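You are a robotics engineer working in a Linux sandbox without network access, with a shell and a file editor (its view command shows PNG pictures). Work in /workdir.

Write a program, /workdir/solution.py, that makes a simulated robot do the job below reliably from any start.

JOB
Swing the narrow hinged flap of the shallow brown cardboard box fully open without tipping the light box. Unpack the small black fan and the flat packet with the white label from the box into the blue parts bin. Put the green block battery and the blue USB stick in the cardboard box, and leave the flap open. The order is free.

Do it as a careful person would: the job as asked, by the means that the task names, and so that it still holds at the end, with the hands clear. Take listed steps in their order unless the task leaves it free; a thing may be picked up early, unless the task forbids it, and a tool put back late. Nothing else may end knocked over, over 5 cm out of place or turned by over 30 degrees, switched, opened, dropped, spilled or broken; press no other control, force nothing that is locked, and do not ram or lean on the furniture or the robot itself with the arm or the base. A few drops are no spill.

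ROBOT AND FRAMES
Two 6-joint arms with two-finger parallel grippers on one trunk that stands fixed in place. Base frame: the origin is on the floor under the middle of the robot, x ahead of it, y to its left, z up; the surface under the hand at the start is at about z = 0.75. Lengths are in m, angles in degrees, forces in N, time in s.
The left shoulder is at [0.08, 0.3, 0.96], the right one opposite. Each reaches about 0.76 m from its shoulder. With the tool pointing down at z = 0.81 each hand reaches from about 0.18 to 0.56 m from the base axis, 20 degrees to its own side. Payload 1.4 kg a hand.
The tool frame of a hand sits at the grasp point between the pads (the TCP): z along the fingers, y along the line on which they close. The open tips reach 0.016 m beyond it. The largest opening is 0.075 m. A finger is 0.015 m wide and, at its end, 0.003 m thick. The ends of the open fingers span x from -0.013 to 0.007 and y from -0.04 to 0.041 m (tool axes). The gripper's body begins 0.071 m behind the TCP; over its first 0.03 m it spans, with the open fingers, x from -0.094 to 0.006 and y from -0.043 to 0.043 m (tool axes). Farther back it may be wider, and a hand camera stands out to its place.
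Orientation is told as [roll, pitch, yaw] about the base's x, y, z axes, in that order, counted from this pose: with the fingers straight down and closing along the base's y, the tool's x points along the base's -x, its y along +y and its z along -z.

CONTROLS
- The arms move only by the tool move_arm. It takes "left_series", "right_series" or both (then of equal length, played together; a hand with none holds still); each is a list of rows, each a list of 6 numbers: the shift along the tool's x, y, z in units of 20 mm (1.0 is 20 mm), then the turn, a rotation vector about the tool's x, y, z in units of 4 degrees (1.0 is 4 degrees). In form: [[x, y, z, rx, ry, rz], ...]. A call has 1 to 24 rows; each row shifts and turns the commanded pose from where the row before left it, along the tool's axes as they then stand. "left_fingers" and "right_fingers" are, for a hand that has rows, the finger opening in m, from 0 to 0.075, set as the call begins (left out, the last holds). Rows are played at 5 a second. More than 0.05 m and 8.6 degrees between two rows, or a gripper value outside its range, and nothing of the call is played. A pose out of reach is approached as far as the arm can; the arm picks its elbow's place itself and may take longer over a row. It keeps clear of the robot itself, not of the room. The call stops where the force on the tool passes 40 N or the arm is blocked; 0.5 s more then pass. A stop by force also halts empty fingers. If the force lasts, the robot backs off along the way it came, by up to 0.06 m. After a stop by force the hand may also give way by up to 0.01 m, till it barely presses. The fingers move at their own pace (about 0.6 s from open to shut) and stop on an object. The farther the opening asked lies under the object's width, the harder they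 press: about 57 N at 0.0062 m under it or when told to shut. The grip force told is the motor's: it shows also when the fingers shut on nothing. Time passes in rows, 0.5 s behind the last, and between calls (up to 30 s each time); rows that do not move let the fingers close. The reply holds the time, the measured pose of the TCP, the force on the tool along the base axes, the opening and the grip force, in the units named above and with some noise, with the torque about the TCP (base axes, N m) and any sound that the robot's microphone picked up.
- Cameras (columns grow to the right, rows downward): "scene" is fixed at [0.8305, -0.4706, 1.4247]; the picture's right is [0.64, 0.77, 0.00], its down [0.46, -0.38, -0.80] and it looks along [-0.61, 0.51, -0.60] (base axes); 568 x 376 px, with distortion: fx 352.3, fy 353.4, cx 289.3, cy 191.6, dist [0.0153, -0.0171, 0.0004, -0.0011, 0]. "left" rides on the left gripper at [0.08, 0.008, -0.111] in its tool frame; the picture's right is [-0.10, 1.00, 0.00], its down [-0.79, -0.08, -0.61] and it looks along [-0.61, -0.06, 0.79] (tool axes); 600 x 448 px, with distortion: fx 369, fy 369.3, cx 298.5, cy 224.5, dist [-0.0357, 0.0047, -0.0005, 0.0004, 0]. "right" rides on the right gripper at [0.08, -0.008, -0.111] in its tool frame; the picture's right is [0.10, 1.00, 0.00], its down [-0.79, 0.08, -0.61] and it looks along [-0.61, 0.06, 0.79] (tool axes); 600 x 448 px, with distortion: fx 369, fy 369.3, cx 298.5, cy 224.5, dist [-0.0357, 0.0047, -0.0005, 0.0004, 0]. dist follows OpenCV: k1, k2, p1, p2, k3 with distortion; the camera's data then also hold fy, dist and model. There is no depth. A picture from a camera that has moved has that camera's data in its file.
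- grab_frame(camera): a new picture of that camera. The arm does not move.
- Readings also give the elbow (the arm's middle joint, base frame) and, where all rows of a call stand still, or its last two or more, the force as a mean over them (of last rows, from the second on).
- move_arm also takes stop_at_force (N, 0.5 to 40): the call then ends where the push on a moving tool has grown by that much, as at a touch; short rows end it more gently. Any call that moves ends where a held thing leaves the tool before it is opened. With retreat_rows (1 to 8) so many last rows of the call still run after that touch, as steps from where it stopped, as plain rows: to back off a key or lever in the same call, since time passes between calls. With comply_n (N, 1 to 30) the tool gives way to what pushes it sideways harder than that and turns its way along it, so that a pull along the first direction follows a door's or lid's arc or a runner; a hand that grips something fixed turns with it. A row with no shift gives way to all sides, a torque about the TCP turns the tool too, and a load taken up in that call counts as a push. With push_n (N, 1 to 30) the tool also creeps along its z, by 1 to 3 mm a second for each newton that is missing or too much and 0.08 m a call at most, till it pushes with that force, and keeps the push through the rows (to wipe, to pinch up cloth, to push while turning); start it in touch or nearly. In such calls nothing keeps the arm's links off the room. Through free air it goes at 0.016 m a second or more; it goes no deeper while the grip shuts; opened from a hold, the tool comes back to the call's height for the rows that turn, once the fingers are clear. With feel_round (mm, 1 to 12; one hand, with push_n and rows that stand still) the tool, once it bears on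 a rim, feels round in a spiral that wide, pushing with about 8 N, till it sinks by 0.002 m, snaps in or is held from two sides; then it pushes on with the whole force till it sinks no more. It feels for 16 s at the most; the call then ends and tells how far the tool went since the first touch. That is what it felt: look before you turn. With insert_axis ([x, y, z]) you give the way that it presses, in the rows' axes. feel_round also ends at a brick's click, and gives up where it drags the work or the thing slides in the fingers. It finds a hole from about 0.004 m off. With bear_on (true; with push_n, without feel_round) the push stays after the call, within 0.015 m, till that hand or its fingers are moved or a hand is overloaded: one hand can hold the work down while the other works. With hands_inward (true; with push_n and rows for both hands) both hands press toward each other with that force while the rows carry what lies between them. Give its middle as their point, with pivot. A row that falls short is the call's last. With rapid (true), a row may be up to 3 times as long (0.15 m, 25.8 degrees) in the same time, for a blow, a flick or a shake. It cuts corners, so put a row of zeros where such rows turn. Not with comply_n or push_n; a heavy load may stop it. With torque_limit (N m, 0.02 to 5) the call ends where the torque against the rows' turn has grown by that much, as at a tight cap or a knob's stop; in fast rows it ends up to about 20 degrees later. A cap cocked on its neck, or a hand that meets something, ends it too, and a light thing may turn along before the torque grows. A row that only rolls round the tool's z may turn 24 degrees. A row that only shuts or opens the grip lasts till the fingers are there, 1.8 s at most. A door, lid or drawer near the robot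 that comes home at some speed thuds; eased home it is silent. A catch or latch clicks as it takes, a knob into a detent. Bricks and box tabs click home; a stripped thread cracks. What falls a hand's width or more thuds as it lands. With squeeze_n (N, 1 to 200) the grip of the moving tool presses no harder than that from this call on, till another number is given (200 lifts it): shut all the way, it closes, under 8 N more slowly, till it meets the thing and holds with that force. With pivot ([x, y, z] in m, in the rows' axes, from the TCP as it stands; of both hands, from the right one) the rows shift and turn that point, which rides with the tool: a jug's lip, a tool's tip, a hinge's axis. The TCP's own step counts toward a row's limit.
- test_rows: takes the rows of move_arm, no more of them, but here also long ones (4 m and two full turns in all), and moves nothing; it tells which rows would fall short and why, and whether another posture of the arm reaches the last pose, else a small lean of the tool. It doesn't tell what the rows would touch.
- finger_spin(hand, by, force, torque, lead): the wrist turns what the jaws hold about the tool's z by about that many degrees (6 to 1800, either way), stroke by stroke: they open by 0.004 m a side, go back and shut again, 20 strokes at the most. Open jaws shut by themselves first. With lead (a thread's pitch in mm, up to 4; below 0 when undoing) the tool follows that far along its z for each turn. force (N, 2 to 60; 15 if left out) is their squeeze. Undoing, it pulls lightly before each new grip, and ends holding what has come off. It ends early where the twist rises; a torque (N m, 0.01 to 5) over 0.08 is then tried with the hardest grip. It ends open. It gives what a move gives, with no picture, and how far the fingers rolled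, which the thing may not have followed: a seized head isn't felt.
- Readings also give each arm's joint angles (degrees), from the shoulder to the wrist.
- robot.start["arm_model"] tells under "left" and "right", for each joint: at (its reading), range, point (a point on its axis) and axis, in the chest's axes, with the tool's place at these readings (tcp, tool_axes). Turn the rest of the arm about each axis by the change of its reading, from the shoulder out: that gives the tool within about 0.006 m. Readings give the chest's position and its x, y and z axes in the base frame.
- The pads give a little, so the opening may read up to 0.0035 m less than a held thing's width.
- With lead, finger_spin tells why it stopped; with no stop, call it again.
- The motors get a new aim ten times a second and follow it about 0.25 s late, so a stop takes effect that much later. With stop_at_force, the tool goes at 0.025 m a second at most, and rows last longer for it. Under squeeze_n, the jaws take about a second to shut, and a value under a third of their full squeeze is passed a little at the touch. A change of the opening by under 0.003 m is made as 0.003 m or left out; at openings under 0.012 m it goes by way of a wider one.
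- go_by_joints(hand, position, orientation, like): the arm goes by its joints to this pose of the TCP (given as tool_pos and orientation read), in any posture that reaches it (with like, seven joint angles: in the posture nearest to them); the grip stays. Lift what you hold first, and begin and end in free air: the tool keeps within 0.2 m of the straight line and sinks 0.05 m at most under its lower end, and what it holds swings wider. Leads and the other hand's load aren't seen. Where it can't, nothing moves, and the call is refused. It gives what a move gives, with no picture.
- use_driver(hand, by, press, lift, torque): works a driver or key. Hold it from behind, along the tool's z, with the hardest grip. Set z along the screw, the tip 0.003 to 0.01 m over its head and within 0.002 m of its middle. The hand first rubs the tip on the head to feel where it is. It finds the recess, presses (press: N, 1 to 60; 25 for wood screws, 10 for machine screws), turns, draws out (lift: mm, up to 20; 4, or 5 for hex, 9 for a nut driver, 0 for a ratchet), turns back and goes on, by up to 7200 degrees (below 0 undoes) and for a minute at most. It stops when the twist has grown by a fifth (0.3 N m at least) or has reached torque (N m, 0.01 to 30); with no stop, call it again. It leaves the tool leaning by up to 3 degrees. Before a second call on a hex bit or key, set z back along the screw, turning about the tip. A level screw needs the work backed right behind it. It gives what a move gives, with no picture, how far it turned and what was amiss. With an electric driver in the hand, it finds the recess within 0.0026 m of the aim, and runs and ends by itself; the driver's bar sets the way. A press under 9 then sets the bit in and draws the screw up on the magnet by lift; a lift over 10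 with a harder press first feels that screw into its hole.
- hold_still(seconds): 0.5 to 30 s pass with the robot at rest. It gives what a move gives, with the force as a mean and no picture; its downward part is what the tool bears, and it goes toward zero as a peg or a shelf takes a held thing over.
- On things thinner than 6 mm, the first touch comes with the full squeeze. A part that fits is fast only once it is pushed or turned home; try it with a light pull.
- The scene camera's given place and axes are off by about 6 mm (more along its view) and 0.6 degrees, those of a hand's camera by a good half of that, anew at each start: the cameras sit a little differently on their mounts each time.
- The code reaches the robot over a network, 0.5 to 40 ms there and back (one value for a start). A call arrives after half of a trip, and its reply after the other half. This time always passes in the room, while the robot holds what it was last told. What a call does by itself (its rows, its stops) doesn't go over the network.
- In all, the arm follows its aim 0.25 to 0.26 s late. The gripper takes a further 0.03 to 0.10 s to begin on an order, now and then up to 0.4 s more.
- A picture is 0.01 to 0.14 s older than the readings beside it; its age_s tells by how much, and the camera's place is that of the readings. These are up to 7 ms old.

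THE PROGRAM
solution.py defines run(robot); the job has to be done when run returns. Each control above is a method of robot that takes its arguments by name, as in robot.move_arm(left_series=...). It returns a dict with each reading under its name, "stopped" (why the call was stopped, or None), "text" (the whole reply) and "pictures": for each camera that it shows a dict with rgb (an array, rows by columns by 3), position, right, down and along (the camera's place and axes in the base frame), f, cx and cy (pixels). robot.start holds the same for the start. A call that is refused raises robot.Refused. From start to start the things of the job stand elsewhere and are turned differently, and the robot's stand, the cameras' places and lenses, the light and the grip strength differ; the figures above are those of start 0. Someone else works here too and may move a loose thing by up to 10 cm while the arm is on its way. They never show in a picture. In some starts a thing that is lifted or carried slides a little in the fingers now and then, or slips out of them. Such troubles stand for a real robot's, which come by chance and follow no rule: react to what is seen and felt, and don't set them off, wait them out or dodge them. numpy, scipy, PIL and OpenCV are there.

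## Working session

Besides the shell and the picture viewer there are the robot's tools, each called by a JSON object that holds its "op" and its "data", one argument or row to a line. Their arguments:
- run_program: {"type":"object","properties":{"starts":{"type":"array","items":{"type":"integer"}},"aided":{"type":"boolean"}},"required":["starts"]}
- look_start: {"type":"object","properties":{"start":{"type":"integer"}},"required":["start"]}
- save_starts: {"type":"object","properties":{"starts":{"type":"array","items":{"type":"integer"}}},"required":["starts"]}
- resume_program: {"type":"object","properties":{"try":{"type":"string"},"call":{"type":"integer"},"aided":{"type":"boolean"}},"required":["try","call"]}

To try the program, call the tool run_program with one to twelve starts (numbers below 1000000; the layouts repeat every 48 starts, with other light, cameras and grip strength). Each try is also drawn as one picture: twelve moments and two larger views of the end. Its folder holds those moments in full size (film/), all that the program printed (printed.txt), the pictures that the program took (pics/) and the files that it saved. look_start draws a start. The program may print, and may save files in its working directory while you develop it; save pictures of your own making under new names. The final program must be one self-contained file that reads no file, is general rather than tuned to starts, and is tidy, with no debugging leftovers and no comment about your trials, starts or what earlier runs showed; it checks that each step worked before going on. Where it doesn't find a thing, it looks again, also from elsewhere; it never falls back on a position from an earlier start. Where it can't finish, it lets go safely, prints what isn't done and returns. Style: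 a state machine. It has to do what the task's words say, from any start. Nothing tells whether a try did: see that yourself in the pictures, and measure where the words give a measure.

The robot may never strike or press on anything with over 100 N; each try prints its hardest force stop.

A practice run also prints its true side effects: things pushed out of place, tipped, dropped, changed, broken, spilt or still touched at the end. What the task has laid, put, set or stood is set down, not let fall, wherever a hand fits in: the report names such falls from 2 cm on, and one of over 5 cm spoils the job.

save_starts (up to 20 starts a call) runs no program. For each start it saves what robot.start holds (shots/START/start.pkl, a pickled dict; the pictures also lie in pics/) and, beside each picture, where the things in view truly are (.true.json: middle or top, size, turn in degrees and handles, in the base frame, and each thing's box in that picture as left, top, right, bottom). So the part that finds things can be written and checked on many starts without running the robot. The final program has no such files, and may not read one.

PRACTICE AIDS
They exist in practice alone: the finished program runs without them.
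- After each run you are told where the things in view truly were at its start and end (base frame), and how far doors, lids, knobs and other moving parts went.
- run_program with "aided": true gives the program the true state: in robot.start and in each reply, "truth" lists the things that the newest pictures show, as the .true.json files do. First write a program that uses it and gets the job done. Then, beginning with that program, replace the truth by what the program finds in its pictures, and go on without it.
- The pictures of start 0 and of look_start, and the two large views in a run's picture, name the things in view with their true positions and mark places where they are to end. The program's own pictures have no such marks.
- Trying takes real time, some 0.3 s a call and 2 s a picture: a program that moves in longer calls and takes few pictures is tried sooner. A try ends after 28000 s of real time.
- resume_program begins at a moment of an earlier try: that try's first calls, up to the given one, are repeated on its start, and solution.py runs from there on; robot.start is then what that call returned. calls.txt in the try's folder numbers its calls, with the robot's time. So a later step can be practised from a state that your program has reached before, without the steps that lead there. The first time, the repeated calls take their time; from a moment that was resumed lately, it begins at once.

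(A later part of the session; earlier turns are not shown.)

```bash
cd /workdir; cat src/a_geometry.py src/b_view.py src/e_hands.py
```

```text
import itertools
from dataclasses import dataclass, replace

import cv2
import numpy as np
from scipy import ndimage, optimize, sparse
from scipy.sparse.csgraph import connected_components
from scipy.spatial.transform import Rotation

TABLE = 0.75                    # height of the bench top
OPEN = 0.075                    # largest finger opening
TIP = 0.016                     # the fingertips reach this far beyond the TCP
UP = np.array([0.0, 0.0, 1.0])
DOWN = np.diag([-1.0, 1.0, -1.0])       # tool axes at roll = pitch = yaw = 0
rad = np.radians


class Trouble(Exception):
    """A step did not work out; the state machine decides what follows."""


# ---------------------------------------------------------------- geometry

def turn(vector):
    """Rotation matrices of one or many rotation vectors."""
    vector = np.asarray(vector, float)
    return Rotation.from_rotvec(vector.reshape(-1, 3)).as_matrix().reshape(vector.shape + (3,))


def spin(yaw):
    """Rotation matrices about the vertical."""
    return turn(np.multiply.outer(yaw, UP))


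def rotvec(matrix):
    return Rotation.from_matrix(matrix).as_rotvec()


def apply(matrix, vector):
    """Matrix times vector, over any leading axes."""
    return (matrix @ np.asarray(vector, float)[..., None])[..., 0]


def norm(vector):
    return np.linalg.norm(vector, axis=-1)


def combinations(*axes):
    """All combinations of the values, one in a row."""
    return np.stack(np.meshgrid(*axes, indexing="ij"), -1).reshape(-1, len(axes)).astype(float)


CUBE = combinations([-0.5, 0.5], [-0.5, 0.5], [-0.5, 0.5])


@dataclass
class Block:
    """A cuboid: its middle, its axes (as columns) and its edge lengths."""
    centre: np.ndarray
    axes: np.ndarray
    size: np.ndarray

    @classmethod
    def upright(cls, xy, yaw, size, foot=TABLE):
        return cls(np.array([xy[0], xy[1], foot + size[2] / 2]), spin(yaw), np.array(size, float))

    @property
    def yaw(self):
        return np.arctan2(self.axes[1, 0], self.axes[0, 0])

    @property
    def foot(self):
        return self.centre[2] - self.size[2] / 2

    def world(self, local):
        return np.asarray(local, float) @ self.axes.T + self.centre

    def local(self, world):
        return (np.asarray(world, float) - self.centre) @ self.axes

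    def corners(self):
        return self.world(CUBE * self.size)

    def part(self, centre, size, axes=np.eye(3)):
        """A block given in this block's own frame."""
        return Block(self.world(centre), self.axes @ axes, np.array(size, float))

    def grown(self, by):
        return replace(self, size=self.size + 2 * np.asarray(by))

    def distance(self, points):
        """Distance of points from the surface, negative inside."""
        beyond = np.abs(self.local(points)) - self.size / 2
        return norm(np.maximum(beyond, 0)) + np.minimum(beyond.max(-1), 0)

    def covers(self, points, margin=0.0):
        """Whether points lie over the block's footprint."""
        return (np.abs(self.local(points)[..., :2]) <= self.size[:2] / 2 + margin).all(-1)


class Arm:
    """Kinematics of one arm, with the corrections that calibration finds.

    Angles: heading, shoulder, elbow, wrist pitch, wrist side, roll.
    """

    def __init__(self, name, model, chest):
        self.name = name
        real = [0, 1, 3, 4, 5, 6]
        point = np.array(model["point"])[real] + chest
        axis = np.array(model["axis"])[real]
        wrist = point[5] + axis[5] * ((point[4] - point[5]) @ axis[5])
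        upper, fore = point[2] - point[1], point[3] - point[2]
        self.base = np.array([point[0, 0], point[0, 1], point[1, 2]])
        self.lengths = [norm(point[1] - self.base), norm(upper), norm(fore), norm(wrist - point[3])]
        self.wrist = np.array(model["tool_axes"]) @ (wrist - model["tcp"] - chest)
        bend = rad(model["at"][3]) - np.arccos(upper @ fore / norm(upper) / norm(fore))
        side = np.sign(axis[0, 2])
        span = rad(np.array(model["range"])[real]) - np.array([0, 0, bend, -bend, np.pi / 2, 0])[:, None]
        self.low, self.high = np.sort(span * np.array([side, 1, 1, 1, -side, side])[:, None]).T.copy()
        self.low[2] = rad(12)           # stay off the stretched elbow
        self.zero = np.zeros(6)         # true angles less the read ones
        self.shift = np.zeros(3)        # true place of the shoulder less the nominal one
        self.mount = None               # camera position and axes in the tool frame

    def chain(self, angles):
        """TCP, tool axes and the joints' places (shoulder, elbow, two of the wrist), uncorrected."""
        heading, shoulder, elbow, pitch, side, roll = np.moveaxis(angles, -1, 0)[..., None]
        ahead = np.concatenate([np.cos(heading), np.sin(heading), 0 * heading], -1)
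        joints, place = [], self.base
        slopes = [np.pi / 2, shoulder, shoulder + elbow, shoulder + elbow + pitch]
        for length, slope in zip(self.lengths, slopes):
            link = np.sin(slope) * ahead + np.cos(slope) * UP
            place = place + length * link
            joints.append(place)
        z = np.cos(side) * link + np.sin(side) * np.cross(UP, ahead)
        x = np.cos(slopes[3]) * ahead - np.sin(slopes[3]) * UP
        x = np.cos(roll) * x + np.sin(roll) * np.cross(z, x)
        axes = np.stack([x, np.cross(z, x), z], -1)
        return place - axes @ self.wrist, axes, np.stack(joints, -2)

    def solve(self, position, axes):
        """Inverse of chain; NaN where the pose is too far."""
        offset, upper, fore, hand = self.lengths
        wrist = position + axes @ self.wrist - self.base
        heading = np.arctan2(wrist[..., 1], wrist[..., 0])
        ahead = np.stack([np.cos(heading), np.sin(heading), 0 * heading], -1)
        x, z = np.broadcast_arrays(axes[..., 0], axes[..., 2], ahead)[:2]
        slope = np.arctan2((z * ahead).sum(-1), z[..., 2]) % (2 * np.pi)
        side = np.arcsin(np.clip((z * np.cross(UP, ahead)).sum(-1), -1, 1))
        out = norm(wrist[..., :2]) - offset - hand * np.sin(slope)
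        rise = wrist[..., 2] - hand * np.cos(slope)
        cosine = (out ** 2 + rise ** 2 - upper ** 2 - fore ** 2) / (2 * upper * fore)
        elbow = np.arccos(np.where(np.abs(cosine) <= 1, cosine, np.nan))
        shoulder = np.arctan2(out, rise) - np.arctan2(fore * np.sin(elbow), upper + fore * np.cos(elbow))
        level = np.cos(slope)[..., None] * ahead - np.sin(slope)[..., None] * UP
        roll = np.arctan2((x * np.cross(z, level)).sum(-1), (x * level).sum(-1))
        return np.stack([heading, shoulder, elbow, slope - shoulder - elbow, side, roll], -1)

    def pose(self, angles):
        """True TCP and tool axes at these read angles."""
        position, axes, _ = self.chain(angles + self.zero)
        return position + self.shift, axes

    def angles(self, position, axes):
        """Read angles at which the tool truly has this pose."""
        return self.solve(position - self.shift, axes) - self.zero

    def slack(self, angles):
        """How far the joints stay from their ends; negative when out of reach."""
        return np.nan_to_num(np.minimum(angles - self.low, self.high - angles).min(-1), nan=-1.0)

    def camera(self, angles):
        position, axes = self.pose(angles)
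        return position + axes @ self.mount[0], axes @ self.mount[1]


def finger_outline(opening, side):
    """Corners of one finger in the tool frame."""
    corners = np.array([[0.006, 0.0, TIP], [0.006, 0.003, TIP], [-0.006, 0.0, TIP], [-0.006, 0.003, TIP],
                        [0.006, 0.0, -0.066], [0.006, 0.025, -0.066], [0.006, 0.025, -0.052],
                        [-0.094, 0.0, -0.066], [-0.094, 0.025, -0.066], [-0.094, 0.0, -0.052]])
    return (corners + [0, opening / 2, 0]) * [1, side, 1]


# ---------------------------------------------------------------- pictures

class View:
    """An undistorted picture and the pose of its camera."""

    def __init__(self, picture, camera, angles=None, opening=OPEN):
        self.camera, self.angles, self.opening = camera, angles, opening
        self.lens = np.array([[picture["f"], 0, picture["cx"]],
                              [0, picture.get("fy", picture["f"]), picture["cy"]], [0, 0, 1]], float)
        raw = np.ascontiguousarray(picture["rgb"], np.uint8)
        self.shape = raw.shape[:2]
        maps = cv2.initUndistortRectifyMap(self.lens, np.array(picture.get("dist", np.zeros(5)), float), None,
                                           self.lens, self.shape[::-1], cv2.CV_32FC1)
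        self.rgb = cv2.remap(raw, *maps, cv2.INTER_CUBIC, borderMode=cv2.BORDER_REPLICATE)
        self.position = np.array(picture["position"], float)
        self.axes = turn(rotvec(np.array([picture[key] for key in ("right", "down", "along")]).T))
        self.told = self.position, self.axes
        self.usable = np.pad(np.ones(np.array(self.shape) - 6, bool), 3)
        self.log = np.log(cv2.GaussianBlur(self.rgb.astype(np.float32), (0, 0), 0.7) + 6)
        self.bench = None               # the bench's colour in this camera, as logarithms
        self.features, self.maps = None, {}

    def project(self, points):
        seen = (np.asarray(points, float) - self.position) @ self.axes @ self.lens.T
        return seen[..., :2] / np.maximum(seen[..., 2:], 1e-3)

    def ground(self, pixels, height):
        """Where the rays of these pixels meet a level plane."""
        pixels = np.asarray(pixels, float)
        rays = np.concatenate([pixels, np.ones_like(pixels[..., :1])], -1) @ (self.axes @ np.linalg.inv(self.lens)).T
        return self.position + rays * (height - self.position[2]) / np.minimum(rays[..., 2:], -1e-3)

    def silhouette(self, points, margin=0):
        """The pixels that the convex hull of these points covers."""
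        mask = np.zeros(self.shape, np.uint8)
        hull = cv2.convexHull(np.round(np.clip(self.project(points), -3000, 3000) * 16).astype(np.int32))
        cv2.fillConvexPoly(mask, hull, 1, cv2.LINE_8, 4)
        if margin:
            cv2.polylines(mask, [hull], True, 1, 2 * margin, cv2.LINE_8, 4)
        return mask > 0

    def hide_gripper(self, position, axes, held):
        plate = Block(np.array([-0.044, 0, -0.077]), np.eye(3), np.array([0.1, self.opening + 0.05, 0.026]))
        parts = [finger_outline(self.opening, -1), finger_outline(self.opening, 1), plate.corners()]
        for part in parts + ([held.grown(0.004).corners()] if held else []):
            self.usable &= ~self.silhouette(position + part @ axes.T, 10)


class Grid:
    """A level raster on which pictures are seen from straight above."""

    def __init__(self, low, high, step):
        self.low, self.step = np.array(low[:2], float), step
        self.size = tuple(int(n) for n in np.ceil((np.array(high[:2]) - self.low) / step) + 1)

    def warp(self, view, image, height):
        plane = np.array([[self.step, 0, self.low[0]], [0, self.step, self.low[1]], [0, 0, height]])
        plane[:, 2] -= view.position
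        return cv2.warpPerspective(image, view.lens @ view.axes.T @ plane, self.size,
                                   flags=cv2.INTER_LINEAR | cv2.WARP_INVERSE_MAP)

    def world(self, pixels, height):
        xy = self.low + np.asarray(pixels, float) * self.step
        return np.concatenate([xy, np.full_like(xy[..., :1], height)], -1)

    def pixel(self, points):
        return (np.asarray(points)[..., :2] - self.low) / self.step

    def points(self, height):
        return self.world(np.stack(np.meshgrid(*map(np.arange, self.size)), -1), height)


def lookup(image, pixels, outside=0.0):
    """Interpolated values of an image at (column, row) places."""
    return ndimage.map_coordinates(image, [pixels[..., 1], pixels[..., 0]], order=1, cval=outside, output=np.float32)


def disc(radius):
    return cv2.getStructuringElement(cv2.MORPH_ELLIPSE, (2 * radius + 1,) * 2)


def woody(view):
    """Pixels with the hue of wood or cardboard."""
    red, green, blue = cv2.split(np.log(cv2.GaussianBlur(view.rgb, (0, 0), 1.0) + np.float32(4)))
    return (red - blue > 0.25) & (red - blue < 1.2) & (red - green > 0.05) & (green - blue > 0.1) & (red > 4.4)


# ---------------------------------------------------------------- the hands

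ROBOT = [Block(np.array([0.05, 0.0, 0.825]), np.eye(3), np.array([0.22, 0.86, 0.05])),      # the shoulder beam
         Block(np.array([0.06, 0.3, 0.92]), np.eye(3), np.array([0.1, 0.1, 0.16])),
         Block(np.array([0.06, -0.3, 0.92]), np.eye(3), np.array([0.1, 0.1, 0.16]))]
LAG = rad(np.array([0.2, 0.62, 0.35, 0.2, 0.28, 0.28]))     # friction holds a moving joint this far back


def gripper_spheres(opening):
    """Points on the gripper in the tool frame, each with a radius."""
    rise, across, outer, side = combinations(np.linspace(0, 1, 8), [0, 0.33, 0.67, 1], [0, 1], [-1, 1]).T
    fingers = np.c_[0.006 - across * (0.012 + 0.088 * rise), side * (opening / 2 + outer * (0.003 + 0.022 * rise)),
                    TIP - 0.07 * rise, 0 * rise][(outer == 1) | (across % 1 == 0)]
    plate = combinations([-0.084, -0.044, -0.004], [-0.036, 0, 0.036], [-0.078], [0.012])
    camera = combinations([0.075, 0.095], [-0.018, 0, 0.018], [-0.11, -0.13], [0.006])
    body = [[-0.044, 0, -0.11, 0.032], [-0.044, 0, -0.14, 0.032], [-0.08, 0, -0.105, 0.022],
            [0.01, 0, -0.12, 0.012], [0.04, 0, -0.12, 0.012]]
    return np.vstack([fingers, plate, camera, body])


def surface_points(block):
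    return block.world(combinations(*[np.linspace(-0.5, 0.5, 4)] * 2, [-0.5, 0.5]) * block.size)


class Hand(Arm):
    """One arm with its gripper. All angles are as the motors read them."""

    def __init__(self, robot, name):
        super().__init__(name, robot.start["arm_model"][name], np.array(robot.start["chest position"]))
        self.robot = robot
        self.way = np.zeros(6)          # the sense in which each joint moved last
        self.held = None                # the held item's block, in the tool frame
        self.heading = rad(30 if name == "left" else 0)         # the way it points while it waits
        position, axes = self.read(robot.start)
        self.aim = self.now             # where the motors have been told to bring it
        view = View(robot.start["pictures"][name], name)
        self.mount = self.told_mount = axes.T @ (view.position - position), axes.T @ view.axes

    def read(self, reply):
        position = np.array(reply[f"{self.name}_tool_pos"])
        axes = Rotation.from_euler("xyz", reply[f"{self.name}_orientation"], degrees=True).as_matrix() @ DOWN
        self.now = self.solve(position, axes)
        self.width = reply[f"{self.name}_grip_width"]
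        return position, axes

    def picture(self):
        view = View(self.robot.grab_frame(camera=self.name)["pictures"][self.name], self.name, opening=self.width)
        axes = view.axes @ self.told_mount[1].T
        view.angles = self.solve(view.position - axes @ self.told_mount[0], axes)
        view.position, view.axes = self.camera(view.angles)
        view.hide_gripper(*self.pose(view.angles), self.held)
        return view

    def play(self, path, **options):
        """Send one call through these angles, leading each joint by its lag; tells why it ended early, if so."""
        commands = [self.aim + LAG * self.way]
        for before, angles in zip([self.aim, *path], path):
            self.way = np.where(np.abs(angles - before) > rad(0.04), np.sign(angles - before), self.way)
            commands.append(angles + LAG * self.way)
        positions, axes, _ = self.chain(np.array(commands))
        back = axes[:-1].transpose(0, 2, 1)
        rows = np.c_[apply(back, np.diff(positions, axis=0)) / 0.02, rotvec(back @ axes[1:]) / rad(4)]
        reply = self.robot.move_arm(**{f"{self.name}_series": rows.tolist()}, **options)
        self.read(reply)
        stopped = reply["stopped"] or next((key for key in reply if "out of reach" in key), None)
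        self.aim = self.now if stopped else path[-1]
        self.way *= not reply["stopped"]
        return stopped

    def anchor(self):
        """In free air: let the next move make up for what sag and friction have left of the last."""
        self.aim = self.now

    def follow(self, path, step=0.04, **options):
        """Move along angles, easing in and out, with rows of at most this length (one, or one a waypoint)."""
        path = np.vstack([self.aim, path])
        at = np.linspace(0, len(path) - 1, 6 * len(path) - 5)
        path = np.array([np.interp(at, np.arange(len(path)), joint) for joint in path.T]).T
        positions, axes, _ = self.chain(path)
        step = np.repeat(step, 6) if np.ndim(step) else step
        turned = np.maximum(norm(rotvec(axes[:-1].transpose(0, 2, 1) @ axes[1:])), np.abs(np.diff(path.T)).max(0) / 2)
        effort = np.r_[0, np.cumsum(np.maximum(norm(np.diff(positions, axis=0)) / step,
                                               turned / np.minimum(rad(7), 8 * step)) + 1e-9)]
        calls = int(effort[-1] // 20) + 1
        rows = np.arange(max(6, int(effort[-1] / calls) + 5))
        speeds = np.minimum(np.minimum((rows + 1) / 2, (rows[::-1] + 0.5) / 5), 1)      # a sudden halt overshoots
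        for call in range(calls):
            marks = effort[-1] * (call + np.cumsum(speeds) / speeds.sum()) / calls
            stopped = self.play(np.array([np.interp(marks, effort, joint) for joint in path.T]).T, **options)
            if stopped:
                return stopped
        return None

    def miss(self, angles):
        return norm(self.pose(angles)[0] - self.pose(self.now)[0])

    def above(self, angles):
        return self.pose(self.now)[0][2] - self.pose(angles)[0][2]

    def fingers(self, opening, **options):
        self.play([self.aim] * 2, **{f"{self.name}_fingers": float(opening)}, **options)

    def spheres(self, angles, opening, held=None):
        """Middles and radii of spheres that stand for the arm, for each row of angles."""
        position, axes, joints = self.chain(angles + self.zero)
        tool = gripper_spheres(opening)
        if held is not None:
            tool = np.vstack([tool, np.pad(surface_points(held), [(0, 0), (0, 1)])])
        elbow, pitch, wrist = joints[:, 1], joints[:, 2], joints[:, 3]
        link = (wrist - pitch) / self.lengths[3]
        motor = wrist + 0.04 * np.cross(np.cross(UP, wrist - self.base) / norm((wrist - self.base)[:, None, :2]), -link)
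        arm = np.stack([motor, wrist, (wrist + pitch) / 2, *np.linspace(pitch, elbow, 6)], 1)
        middles = np.concatenate([position[:, None] + tool[:, :3] @ axes.transpose(0, 2, 1), arm], 1)
        return middles + self.shift, np.r_[tool[:, 3], [0.04] * arm.shape[1]]

    def gaps(self, angles, blocks, opening, held=None, floor=-np.inf):
        """For each row of angles, the least distance from the blocks, the robot's body and a level floor."""
        middles, radii = self.spheres(angles, opening, held)
        gap = middles[..., 2] - floor
        for block in blocks + ROBOT:
            if (block.distance(middles[:, ::8]) < 0.16).any():
                gap = np.minimum(gap, block.distance(middles))
        if any((block.distance(middles[:, ::8]) < 0.06).any() for block in ROBOT):
            as_read = self.spheres(angles - self.zero, opening)[0] - self.shift       # the robot guards by these
            own = np.min([block.distance(as_read[:, :100]) for block in ROBOT], 0)
            gap[:, :100] = np.minimum(gap[:, :100], own - 0.003)
        return np.minimum((gap - radii).min(-1), 0.06)

    def rest(self):
        """The angles at which the hand waits, clear of the other."""
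        axes = spin(self.heading)
        return self.angles(self.base + axes @ [0.25, 0, 0], axes @ DOWN)

    def blocks(self, angles, margin=0.025):
        """The arm at these angles, as an obstacle to the other."""
        position, axes, joints = self.chain(angles + self.zero)
        blocks = [Block(position + axes @ [0, 0, -0.09], axes, np.array([0.21, 0.13, 0.22]))]
        for start, end in zip(joints, joints[1:]):
            along, across = (end - start) / norm(end - start), spin(angles[0])[:, 1]
            blocks.append(Block((start + end) / 2, np.c_[along, across, np.cross(along, across)],
                                np.array([norm(end - start) + 0.08, 0.09, 0.12])))
        return [block.grown(margin) for block in blocks]

    def leaning(self, positions, axes):
        """Angles for these poses, each leaned away from the shoulder as little as its reach needs."""
        across = np.cross(positions - self.base, UP)
        leans = turn((across / norm(across)[..., None])[..., None, :] * rad(np.arange(0, 41, 4))[:, None])
        options = self.angles(positions[..., None, :], leans @ axes[..., None, :, :])
        first = (self.slack(options) > rad(3)).argmax(-1)
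        return np.take_along_axis(options, first[..., None, None], -2)[..., 0, :]
```

```bash
cd /workdir; cat src/f_bench.py src/g_planning.py
```

```text
# ---------------------------------------------------------------- what stands on the bench

GOALS = {"fan": "bin", "packet": "bin", "battery": "box", "stick": "box"}
WALLS = {"box": (0.007, 0.0075), "bin": (0.011, 0.007)}         # thickness at the ends and at the sides
SURE = {"box": 0.25, "bin": 0.35, "fan": 0.5, "packet": 0.5, "battery": 0.5, "stick": 0.45}      # least scores
MOVED = 0.015                   # less than this may be the error of a view


def padded(name, block):
    """An item with what sticks out of its coloured body: the plug, at either end, or the terminals."""
    extra = {"stick": 0.014, "battery": 0.003}.get(name, 0.0)
    return block.grown(extra * (block.size == block.size.max()))


class Bench:
    """Where the things are, as last seen."""

    def __init__(self):
        self.things = {}
        self.lost = {}                  # where things were last, that are no longer there
        self.flap = FLAP_SHUT
        self.backdrop = []
        self.grid = Grid(*BENCH, 0.003)
        self.bare = np.zeros(self.grid.size[::-1], np.float32)      # 1 bare wood, -1 cluttered, 0 not seen

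    def mark_backdrop(self):
        """Keep-out space behind the flap, which the upright computer and its leads take."""
        computer = self.things["box"].part([-0.0675, -0.271, 0.154], [0.405, 0.104, 0.34], spin(rad(17)))
        self.backdrop = [computer, computer.part([0.22, 0, -0.065], [0.04, 0.1, 0.21])]

    def walls(self, name):
        block, (end, side) = self.things[name], WALLS[name]
        length, width, height = block.size
        return ([block.part([sign * (length - end) / 2, 0, 0], [end, width, height]) for sign in (-1, 1)]
                + [block.part([0, sign * (width - side) / 2, 0], [length, side, height]) for sign in (-1, 1)])

    def flap_shut(self):
        return self.flap < FLAP_OPEN - rad(15)

    def flap_block(self):
        axes, width = turn([self.flap, 0, 0]), FLAP_ENDS[:, 1].max()
        return self.things["box"].part(HINGE + axes[:, 1] * width / 2, [BOX_SIZE[0], width, 0.003], axes)

    def obstacles(self, *but):
        blocks = list(self.backdrop)
        for name, block in self.things.items():
            if name not in but:
                blocks += self.walls(name) if name in WALLS else [padded(name, block)]
        if "box" in self.things and not {"box", "flap"} & set(but):
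            blocks.append(self.flap_block())
        return blocks

    def container(self, point):
        """The name of the container that stands under a point, or None."""
        return next((name for name in WALLS if name in self.things and self.things[name].covers(point)), None)

    def floor(self, point):
        return TABLE + FLOOR * bool(self.container(point))

    def stowed(self, name):
        """Whether an item lies wholly in its container."""
        item, container = self.things.get(name), self.things.get(GOALS[name])
        return bool(item and container and container.covers(item.corners(), 0.002).all())

    def screens(self, name):
        """What may hide a thing in a picture."""
        blocks = self.obstacles(name, *[other for other in ITEMS if name in WALLS])
        return blocks + ROBOT

    def search(self, name, views, last, within=0.115):
        """The best fit of a thing in the views, near its last place or anywhere, and its score."""
        screens, near = self.screens(name), last and last.centre
        if name == "box":
            return find_box(views, near, within, last and last.yaw)
        if name == "bin":
            return find_upright(views, "blue", BIN_SIZE, TABLE, screens, near, within)
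        colour, sizes = ITEMS[name]
        foot = self.floor(near) if last else TABLE
        looks = [(sizes[0], True)] * (name == "fan") + [(size, False) for size in sizes]
        fits = [find_upright(views, colour, size, foot, screens, near, within, hub) for size, hub in looks]
        usual = tuple(last.size) if last else sizes[0]
        best = int(np.argmax([score + 0.1 * (size == usual) + 0.08 * hub for (_, score), (size, hub) in zip(fits, looks)]))
        place, (size, hub) = fits[best][0].centre, looks[best]
        if self.floor(place) != foot:
            return find_upright(views, colour, size, self.floor(place), screens, place, 0.008, hub)
        return fits[best]

    def search_box(self, view):
        """The box in one view, where nothing is known yet. It is easiest to find around the packet."""
        packet, score = self.search("packet", [view], None)
        fit = find_box([view], packet.centre, 0.08) if score > SURE["packet"] else (None, 0.0)
        return fit if fit[1] > 0.25 else max(fit, find_box([view]), key=lambda one: one[1])

    def refit(self, name, views):
        """Search from the last place, where a move has to fit clearly better than staying put."""
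        last = self.things.get(name)
        block, score = self.search(name, views, last)
        if last and norm(block.centre - last.centre) > MOVED:
            stay = self.search(name, views, last, 0.01)
            if score < max(stay[1] + 0.15, SURE[name] + 0.1):
                return stay
        return block, score

    def locate(self, name, views, anywhere=False, doubt=0.0):
        """Update a thing's place from the views, and tell whether it was seen."""
        block, score = self.refit(name, views)
        if score < SURE[name] - doubt and name in self.things and anywhere:
            block, score = self.search(name, views, None)
        if score >= SURE[name] - doubt:
            self.things[name] = block
        return score >= SURE[name] - doubt

    def notice_move(self, name, views):
        """Update a thing's place only if it is clearly no longer there, and tell whether so."""
        block, score = self.refit(name, views)
        moved = score > SURE[name] and norm(block.centre - self.things[name].centre) > MOVED
        if moved:
            self.things[name] = block
        return moved

    def locate_covered_fan(self, views):
        """Under the shut flap only the fan's place along the hinge shows; take it to reach back to the wall."""
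        box, size = self.things["box"], ITEMS["fan"][1][0]
        fan, score = find_upright(views, "dark", size, TABLE + FLOOR, self.walls("box"), box.centre, 0.06)
        if score > 0.25:
            place = box.world([box.local(fan.centre)[0], HINGE[1] + WALLS["box"][1] + size[1] / 2, 0])
            self.things["fan"] = Block.upright(place, box.yaw, size, TABLE + FLOOR)

    def slide_box(self, place):
        """Note that the box has been slid to this place, with all that is in it."""
        box = self.things["box"]
        for name, block in self.things.items():
            if box.covers(block.centre):
                self.things[name] = place.part(box.local(block.centre), block.size, box.axes.T @ block.axes)

    def lose(self, name):
        if name in self.things:
            self.lost[name] = self.things.pop(name).centre

    def note_clutter(self, view):
        seen = visible(view, self.grid, TABLE, [block.grown(0.006) for block in self.obstacles() + ROBOT])
        seen &= norm(self.grid.points(TABLE) - view.position) < 1.5 * (view.position[2] - TABLE)
        self.bare[seen] = 2 * self.grid.warp(view, colour_map(view, "wood"), TABLE)[seen] - 1

    def room(self, points, unseen_counts):
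        """Level distance of points from clutter."""
        free = ndimage.median_filter(self.bare, 3) > (0.2 if unseen_counts else -0.2)
        return lookup(ndimage.distance_transform_edt(free) * self.grid.step, self.grid.pixel(points))


# ---------------------------------------------------------------- planning

OVER_CLUTTER = TABLE + 0.06     # the hands travel above this
RISES = np.array([0.0, 0.012, 0.025, 0.04, 0.06, 0.085, 0.11])      # steps from a hold up to its hover pose
DEEP_RISES = np.array([0.0, 0.012, 0.025, 0.04, 0.07, 0.11, 0.15])
LOW = 3                         # the step at which the hand takes its last look
WALL_OPENING = 0.034            # of the fingers, to take the box by a wall


def crowding(gap):
    """The cost of coming this near to something."""
    return np.where(gap > 0.002, 0.5 * (np.maximum(0.015 - gap, 0) / 0.004) ** 2, np.inf)


def strain(hand, paths):
    """The cost of joints near their ends, for each path."""
    slack = hand.slack(paths).min(-1)
    return np.where(slack > rad(1.5), (np.maximum(rad(5) - slack, 0) / rad(3)) ** 2, np.inf)


def cheapest(costs, rest, bound=np.inf, batch=40):
    """The index and sum of the least cost, where the dearly computed rest is only added as long as it can matter."""
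    order, best = np.argsort(costs), (None, bound)
    for start in range(0, min(len(order), 30 * batch), batch):
        chosen = order[start:start + batch]
        chosen = chosen[costs[chosen] < best[1] - 0.1]
        if not len(chosen):
            break
        totals = costs[chosen] + rest(chosen)
        if totals.min() < best[1]:
            best = chosen[totals.argmin()], totals.min()
    return best


def path_gaps(hand, paths, *others, **more):
    return hand.gaps(paths.reshape(-1, 6), *others, **more).reshape(paths.shape[:-1])


def plan_route(hand, goal, blocks, random):
    """Angles along a free way to the goal, and the gap at each."""
    def trace(bends, count):
        share = np.linspace(0, 1, count)[:, None]
        waves = np.sin(np.pi * share * np.arange(1, bends.shape[-2] + 1))
        return hand.now + share * (goal - hand.now) + waves @ bends

    def gaps(paths):
        return path_gaps(hand, paths, blocks, hand.width, hand.held, OVER_CLUTTER)

    def clear(path, least, slope):
        """Whether the path keeps this gap, but for tight ends that it leaves at this slope."""
        gap = gaps(path)
        gone = np.r_[0, np.cumsum(norm(np.diff(hand.pose(path)[0], axis=0)))]
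        from_ends = np.minimum(gap[0] + slope * gone, gap[-1] + slope * (gone[-1] - gone)) - 0.006
        return (gap >= np.minimum(least, from_ends)).all() and hand.slack(path[3:]).min() > -rad(1)

    bends, spread = np.zeros((3, 6)), np.outer([1, 0.5, 0.3], rad([10, 14, 14, 14, 8, 14]))
    if not clear(trace(bends, 40), 0.02, 0.3):
        for _ in range(14):
            tries = bends + spread * random.normal(size=(48, 3, 6)) * (np.arange(48) > 0)[:, None, None]
            paths = trace(tries, 18)
            trouble = (np.maximum(0.04 - gaps(paths), 0) / 0.01) ** 2 + 300 * np.maximum(rad(2) - hand.slack(paths), 0)
            costs = (norm(np.diff(paths, axis=1)) * (1 + trouble[:, 1:] + trouble[:, :-1])).sum(1) + trouble.max(1)
            elite = tries[np.argsort(costs)[:7]]
            bends, spread = elite.mean(0), 0.45 * spread + 0.55 * elite.std(0)
    path = trace(bends, 40)
    if not clear(path, 0.006, 0.1):
        raise Trouble(f"no free way for the {hand.name} hand")
    return path[1:], gaps(path[1:])


def plan_view(hand, target, blocks, random, distance=0.3, toward=UP, unlike=()):
    """Angles from which the camera sees a point well, above the fingers; if asked, far from earlier ones."""
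    count = 600
    heading = np.arctan2(*(target - hand.base)[1::-1])
    lean = np.c_[random.normal(0, rad(16), (count, 2)), np.zeros(count)]
    axes = turn(lean) @ spin(heading + random.uniform(-2.1, 2.1, count)) @ DOWN
    sight = axes @ (hand.mount[1] @ [0, -0.28, 0.96])
    eyes = target - sight * distance * random.uniform(0.9, 1.15, (count, 1))
    angles = hand.angles(eyes - axes @ hand.mount[0], axes)
    costs = strain(hand, angles[:, None]) + 0.3 * norm(np.nan_to_num(angles - hand.now))
    costs += (norm(sight + toward) / rad(28 if len(unlike) else 16)) ** 2
    for earlier in unlike:
        costs += 2 * np.exp(-norm(np.nan_to_num(angles - earlier) / rad([20, 30, 40, 30, 22, 60])) ** 2 / 2)

    def rest(chosen):
        ray = np.linspace(eyes[chosen], target, 14, axis=1)[:, :-2]
        hidden = np.any([(block.distance(ray) < 0.012).any(1) for block in blocks + ROBOT], 0)
        return 6 * hidden + crowding(hand.gaps(angles[chosen], blocks, hand.width, hand.held, OVER_CLUTTER) - 0.025)

    index, _ = cheapest(costs, rest)
    return None if index is None else angles[index]


@dataclass
class Hold:
    """A pose at which a hand takes or leaves an item, with the way up from it."""
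    hand: Hand
    path: np.ndarray
    opening: float
    item: Block             # the item where it rests
    held: Block             # the item in the tool frame
    cost: float


def ways_up(hand, positions, axes, deep):
    """Paths from these poses up to hover poses: straight up, and outside the bin then back along the fingers."""
    rises = (DEEP_RISES if deep else RISES)[:, None]
    back = 0 if deep else np.maximum(rises - 0.025, 0)
    paths = hand.leaning(positions[:, None] + (rises - back) * UP - back * axes[:, None, :, 2], axes[:, None])
    paths[:, 0] = hand.angles(positions, axes)
    return paths


def plan_grasps(hand, bench, name, other):
    """For each side and lean of the fingers, the best hold on an item; cheapest first."""
    item, blocks = bench.things[name], bench.obstacles(name) + other.blocks(other.rest())
    bulk, holds = padded(name, item), []
    for quarter, pitch in itertools.product(range(4), rad([0, -10, 10, -20, 20, -30, 30])):
        length, width = item.size[[quarter % 2, 1 - quarter % 2]]
        if bulk.size[1 - quarter % 2] > 0.062:
            continue
        level = spin(item.yaw + quarter * np.pi / 2)
        side, shift = combinations(rad([0, -4, 4, -8, 8, -13, 13]), [0, -0.2, 0.2]).T
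        axes = level @ turn(np.outer(side, [1, 0, 0])) @ turn([0, pitch, 0]) @ DOWN
        for spare, cost in ((0.026, 0.0), (0.013, 1.5)):
            opening = min(OPEN, width + spare)
            lowest = item.foot + 0.0015 + opening / 2 * np.abs(np.sin(side)) + 0.006 * abs(np.sin(pitch))
            depth = np.minimum(item.foot + item.size[2] - lowest, 0.02)
            middle = item.centre + np.outer(shift * length, level[:, 0]) + np.outer(item.size[2] - depth, UP) / 2
            positions = middle + axes[..., 2] * (depth / 2 / -axes[:, 2, 2] - TIP)[:, None] + 0.001 * axes[..., 0]
            paths = ways_up(hand, positions, axes, bench.container(item.centre) == "bin")
            costs = cost + strain(hand, paths) + (pitch / rad(16)) ** 2 + (side / rad(7)) ** 2 + 30 * shift ** 2
            costs += np.where(depth > 0.004, 0.02 / np.maximum(depth, 0.004), np.inf) + 0.5 * (width > length)
            tips = positions[:, None] + combinations([0], [-opening / 2, opening / 2], [TIP]) @ axes.transpose(0, 2, 1)
            costs += 3 * ramp(bench.room(tips, False).min(1), 0.009, -0.008) * (item.foot < TABLE + FLOOR / 2)
            index, total = cheapest(costs, lambda chosen: crowding(
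                path_gaps(hand, paths[chosen], blocks, opening).min(1)), batch=7)
            if index is not None:
                offset = axes[index].T @ (item.centre - positions[index])
                held = Block(offset * [1, 0, 1], (level @ turn([0, pitch, 0]) @ DOWN).T @ item.axes, bulk.size)
                holds.append(Hold(hand, paths[index], opening, item, held, total))
            if total < cost + 4 or opening == OPEN and width + 0.013 > OPEN - 0.004:
                break
    return sorted(holds, key=lambda hold: hold.cost)


def spots(bench, name, goal, receiver):
    """Places and turns for an item in a container, or on free bench within the receiver's reach; and their costs."""
    others = [padded(other, block) for other, block in bench.things.items() if other != name]
    if goal:
        container = bench.things[goal]
        places = container.world(combinations(np.linspace(-0.075, 0.075, 11), [-0.03, -0.015, 0, 0.015, 0.03], [0]))
        yaws = container.yaw + rad(np.arange(0, 360, 15 if goal == "bin" else 30))
        costs = (container.local(places)[:, 1] / 0.05) ** 2
        if goal == "bin" and not any(bench.stowed(other) for other in GOALS if other != name and GOALS[other] == goal):
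            costs += 3 * ramp(np.abs(container.local(places)[:, 0]), 0.035, -0.04)      # leave room for the next
        others = [block for block in others if block.size[0] < 0.1]
    else:
        places = Grid([0.22, -0.3], [0.58, 0.3], 0.02).points(TABLE).reshape(-1, 3)
        room = np.min([bench.room(places, True)] + [block.distance(places) for block in others], 0)
        costs = np.where(room > 0.045, (np.maximum(0.085 - room, 0) / 0.02) ** 2, np.inf)
        costs += (np.maximum(norm((places - receiver.base)[:, :2]) - 0.45, 0) / 0.035) ** 2
        costs += (np.maximum(0.15 - bench.things["bin"].distance(places), 0) / 0.04) ** 2
        best = np.argsort(costs)[:50]
        places, costs, yaws = places[best], costs[best], rad(np.arange(0, 360, 30))
    for block in others:
        costs = costs + (np.maximum(0.05 - block.distance(places * [1, 1, 0] + TABLE * UP), 0) / 0.02) ** 2
    place, yaw = combinations(np.arange(len(places)), yaws).T
    return places[place.astype(int), :2], yaw, costs[place.astype(int)]


def plan_release(hand, bench, name, body, held, goal, other, bound=np.inf):
    """The best hold at which to set down an item held like this, in a container or for the other hand."""
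    blocks = bench.obstacles(name) + other.blocks(other.rest())
    places, yaws, costs = spots(bench, name, goal, other)
    tilts = rad([0, 4] if held.size[2] > held.size[1] else [0, 5, 10])
    places, yaws = np.tile(places, (len(tilts), 1)), np.tile(yaws, len(tilts))
    tilt, costs = np.repeat(tilts, len(costs)), np.tile(costs, len(tilts))
    across = np.cross(np.c_[places - hand.base[:2], 0 * tilt], UP)
    rests = turn(across * (tilt / norm(across))[:, None]) @ spin(yaws)
    axes = rests @ held.axes.T
    floor = TABLE + FLOOR * bool(goal)
    middles = np.c_[places, floor + np.abs(rests[:, 2]) @ held.size / 2]
    positions = middles - axes @ held.centre
    opening = min(OPEN, np.abs(held.axes[1]) @ held.size + 0.011)
    tips = positions[:, None] + combinations([-0.006, 0.006], [-opening / 2, opening / 2], [TIP]) @ axes.transpose(0, 2, 1)
    positions[:, 2] += np.maximum(floor - tips[..., 2].min(1), -0.002)       # a little too deep, to touch for sure
    angles = hand.angles(positions, axes)
    costs = costs + (tilt / rad(6)) ** 2 + strain(hand, angles[:, None])
    if hand.held:                   # of like places, keep to the one that the hand is over
        costs += 0.5 * np.minimum(norm(np.nan_to_num(angles - hand.now)[:, [0, 5]] * [12, 3]), 1)

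    def rest(chosen):
        paths = ways_up(hand, positions[chosen], axes[chosen], goal == "bin")
        total = strain(hand, paths)
        good = np.isfinite(total)
        if good.any():
            total[good] += crowding(path_gaps(hand, paths[good], blocks, opening, held).min(1))
        return total

    inside = np.ones(len(costs), bool)
    if goal:
        corners = middles[:, None] + (CUBE * held.size) @ rests.transpose(0, 2, 1)
        inside = bench.things[goal].covers(corners, -0.013).all(1)
        if goal == "bin":           # the fingers' broad ends have to fit in as well
            broad = combinations([-0.094, 0.006], [-opening / 2 - 0.025, opening / 2 + 0.025], [-0.054])
            inside &= bench.things[goal].covers(positions[:, None] + broad @ axes.transpose(0, 2, 1), -0.008).all(1)
    index, total = cheapest(np.where(inside, costs, np.inf), rest, bound)
    if index is None:
        return None
    path = ways_up(hand, positions[[index]], axes[[index]], goal == "bin")[0]
    return Hold(hand, path, opening, Block.upright(places[index], yaws[index], body, floor), held, total)


def plan_transfer(hand, bench, name, goal, other):
    """The cheapest pair of holds that takes an item to a container, or into the other hand's reach."""
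    best, bound = None, np.inf
    for grasp in plan_grasps(hand, bench, name, other)[:10]:
        if grasp.cost < bound - 0.3:
            release = plan_release(hand, bench, name, grasp.item.size, grasp.held, goal, other, bound - grasp.cost)
            if release:
                best, bound = grasp, grasp.cost + release.cost
    return best, bound


def flap_stroke(along, lean, last_lean):
    """Places of the shut fingers' tips in the box's frame, and their lean toward its middle, that swing the flap."""
    width = np.interp(along, *FLAP_ENDS.T)
    radius = width - 0.011
    dip = [(width + 0.045, 0.085), (width + 0.025, 0.04), (width + 0.012, 0.005), (width + 0.008, -0.013),
           (radius, -0.013), (radius, 0.0)]
    swing = np.linspace(rad(20), FLAP_OPEN, 12)
    arc = np.c_[np.cos(swing), np.sin(swing)] * radius + np.outer(ramp(swing, rad(160), rad(60)), [0, 0.002])
    away = arc[-1] + [[0, 0.02], [0.01, 0.06], [0.03, 0.11]]
    section = np.vstack([dip, arc, away])
    leans = np.interp(np.r_[[0] * len(dip), swing, [np.inf] * len(away)], rad([70, 190]), [lean, last_lean])
    return HINGE + np.c_[np.full(len(section), along), section], leans


def plan_flap(hand, bench, other):
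    """Angles that slip the fingertips under the flap's edge and swing it over; and their cost."""
    box, blocks = bench.things["box"], bench.obstacles("flap") + other.blocks(other.rest())
    strokes = combinations(np.arange(-0.08, 0.071, 0.01), rad([45, 38]), rad([15, 28]))
    turns = combinations(rad([0, -12, 12, -24, 24, -33, 33]), rad([0, 20, -20, 180, 200, 160]))
    tips, leans = (np.repeat(part, len(turns), 0) for part in zip(*[flap_stroke(*stroke) for stroke in strokes]))
    (along, lean, last_lean), (pitch, roll) = np.repeat(strokes, len(turns), 0).T, np.tile(turns, (len(strokes), 1)).T
    axes = box.axes @ turn(leans[..., None] * [-1, 0, 0]) @ (turn(np.outer(pitch, [0, 1, 0])) @ spin(roll) @ DOWN)[:, None]
    positions = box.world(tips) - TIP * axes[..., 2]
    paths = hand.angles(positions, axes)
    costs = strain(hand, paths[:, 1:-2]) + ((along - 0.05) / 0.08) ** 2 + (pitch / rad(16)) ** 2
    costs += 2 * (lean < rad(40)) + (last_lean > rad(20)) + 10 * np.sin(roll) ** 2
    costs[axes[:, 0, :, 0] @ box.axes[:, 1] > 0.01] = np.inf         # the fingers' broad side must not face the flap
    free = np.ix_(np.isfinite(costs), [0, -2, -1])
    paths[free] = hand.leaning(positions[free], axes[free])
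    index, total = cheapest(costs + strain(hand, paths), lambda chosen: crowding(
        path_gaps(hand, paths[chosen][:, np.r_[:6, 9:21:3, 17]], blocks, 0.0, floor=TABLE).min(1)), batch=24)
    return (None if index is None else paths[index]), total


def clear_of_robot(bench, places, margin):
    """For each place of the box, whether the robot's beam leaves room to swing the flap or, later, to take the fan."""
    box, fan = bench.things["box"], bench.things.get("fan")
    if bench.flap_shut():
        edges = np.array([flap_edge(angle) for angle in rad(np.arange(20, 161, 10))])
        needed = np.linspace(edges[:, 0], edges[:, 1], 30).reshape(-1, 3)
    elif fan and box.covers(fan.centre):
        needed = box.local(fan.centre) + spin(rad(np.arange(0, 360, 5))) @ [0.053, 0, 0.06]
    else:
        return np.ones(len(places), bool)
    beam = ROBOT[0].grown([margin, margin, 0.003])
    return np.array([beam.distance(place.world(needed)).min() > 0 for place in places])


def plan_shift(hand, bench, first, other):
    """Holds on the box's front wall, before and after the least slide from its first place that brings it clear."""
    box, span = bench.things["box"], np.arange(-0.035, 0.036, 0.005)
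    moves = combinations(span, span, rad(np.arange(-21, 22, 3)))
    moves = moves[norm(moves[:, :2]) < 0.036]
    places = [first.part(move * [1, 1, 0], box.size, axes) for move, axes in zip(moves, spin(moves[:, 2]))]
    corner = HINGE + [BOX_SIZE[0] / 2, 0, 0]            # a lead runs through the flap here, and is dragged along
    costs = (norm(moves[:, :2]) / 0.04) ** 2 + (moves[:, 2] / rad(22)) ** 2
    costs += (norm([place.world(corner) - first.world(corner) for place in places]) / 0.02) ** 2
    goal = places[np.argmin(costs + 100 * ~clear_of_robot(bench, places, 0.016 if bench.flap_shut() else 0.01))]
    along, pitch, roll = combinations([0.02, 0.04, 0.06], rad([0, -15, 15]), [0, np.pi]).T
    grips = np.c_[along, np.full((len(along), 2), (box.size[1:] - [WALLS["box"][1], 0]) / 2)]
    tool = turn(np.outer(pitch, [0, 1, 0])) @ spin(roll) @ DOWN
    paths = [ways_up(hand, block.world(grips), block.axes @ tool, False) for block in (box, goal)]
    blocks = bench.obstacles() + other.blocks(other.rest())
    costs = strain(hand, paths[0]) + strain(hand, paths[1]) + (pitch / rad(15)) ** 2 + norm(paths[0][:, 0] - hand.now) / 2
    index, _ = cheapest(np.nan_to_num(costs, nan=np.inf), lambda chosen: crowding(
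        path_gaps(hand, paths[0][chosen], blocks, WALL_OPENING).min(1)))
    if index is None:
        raise Trouble("the box cannot be slid clear of the robot")
    return [Hold(hand, path[index], WALL_OPENING, block, None, 0.0) for path, block in zip(paths, (box, goal))]
```

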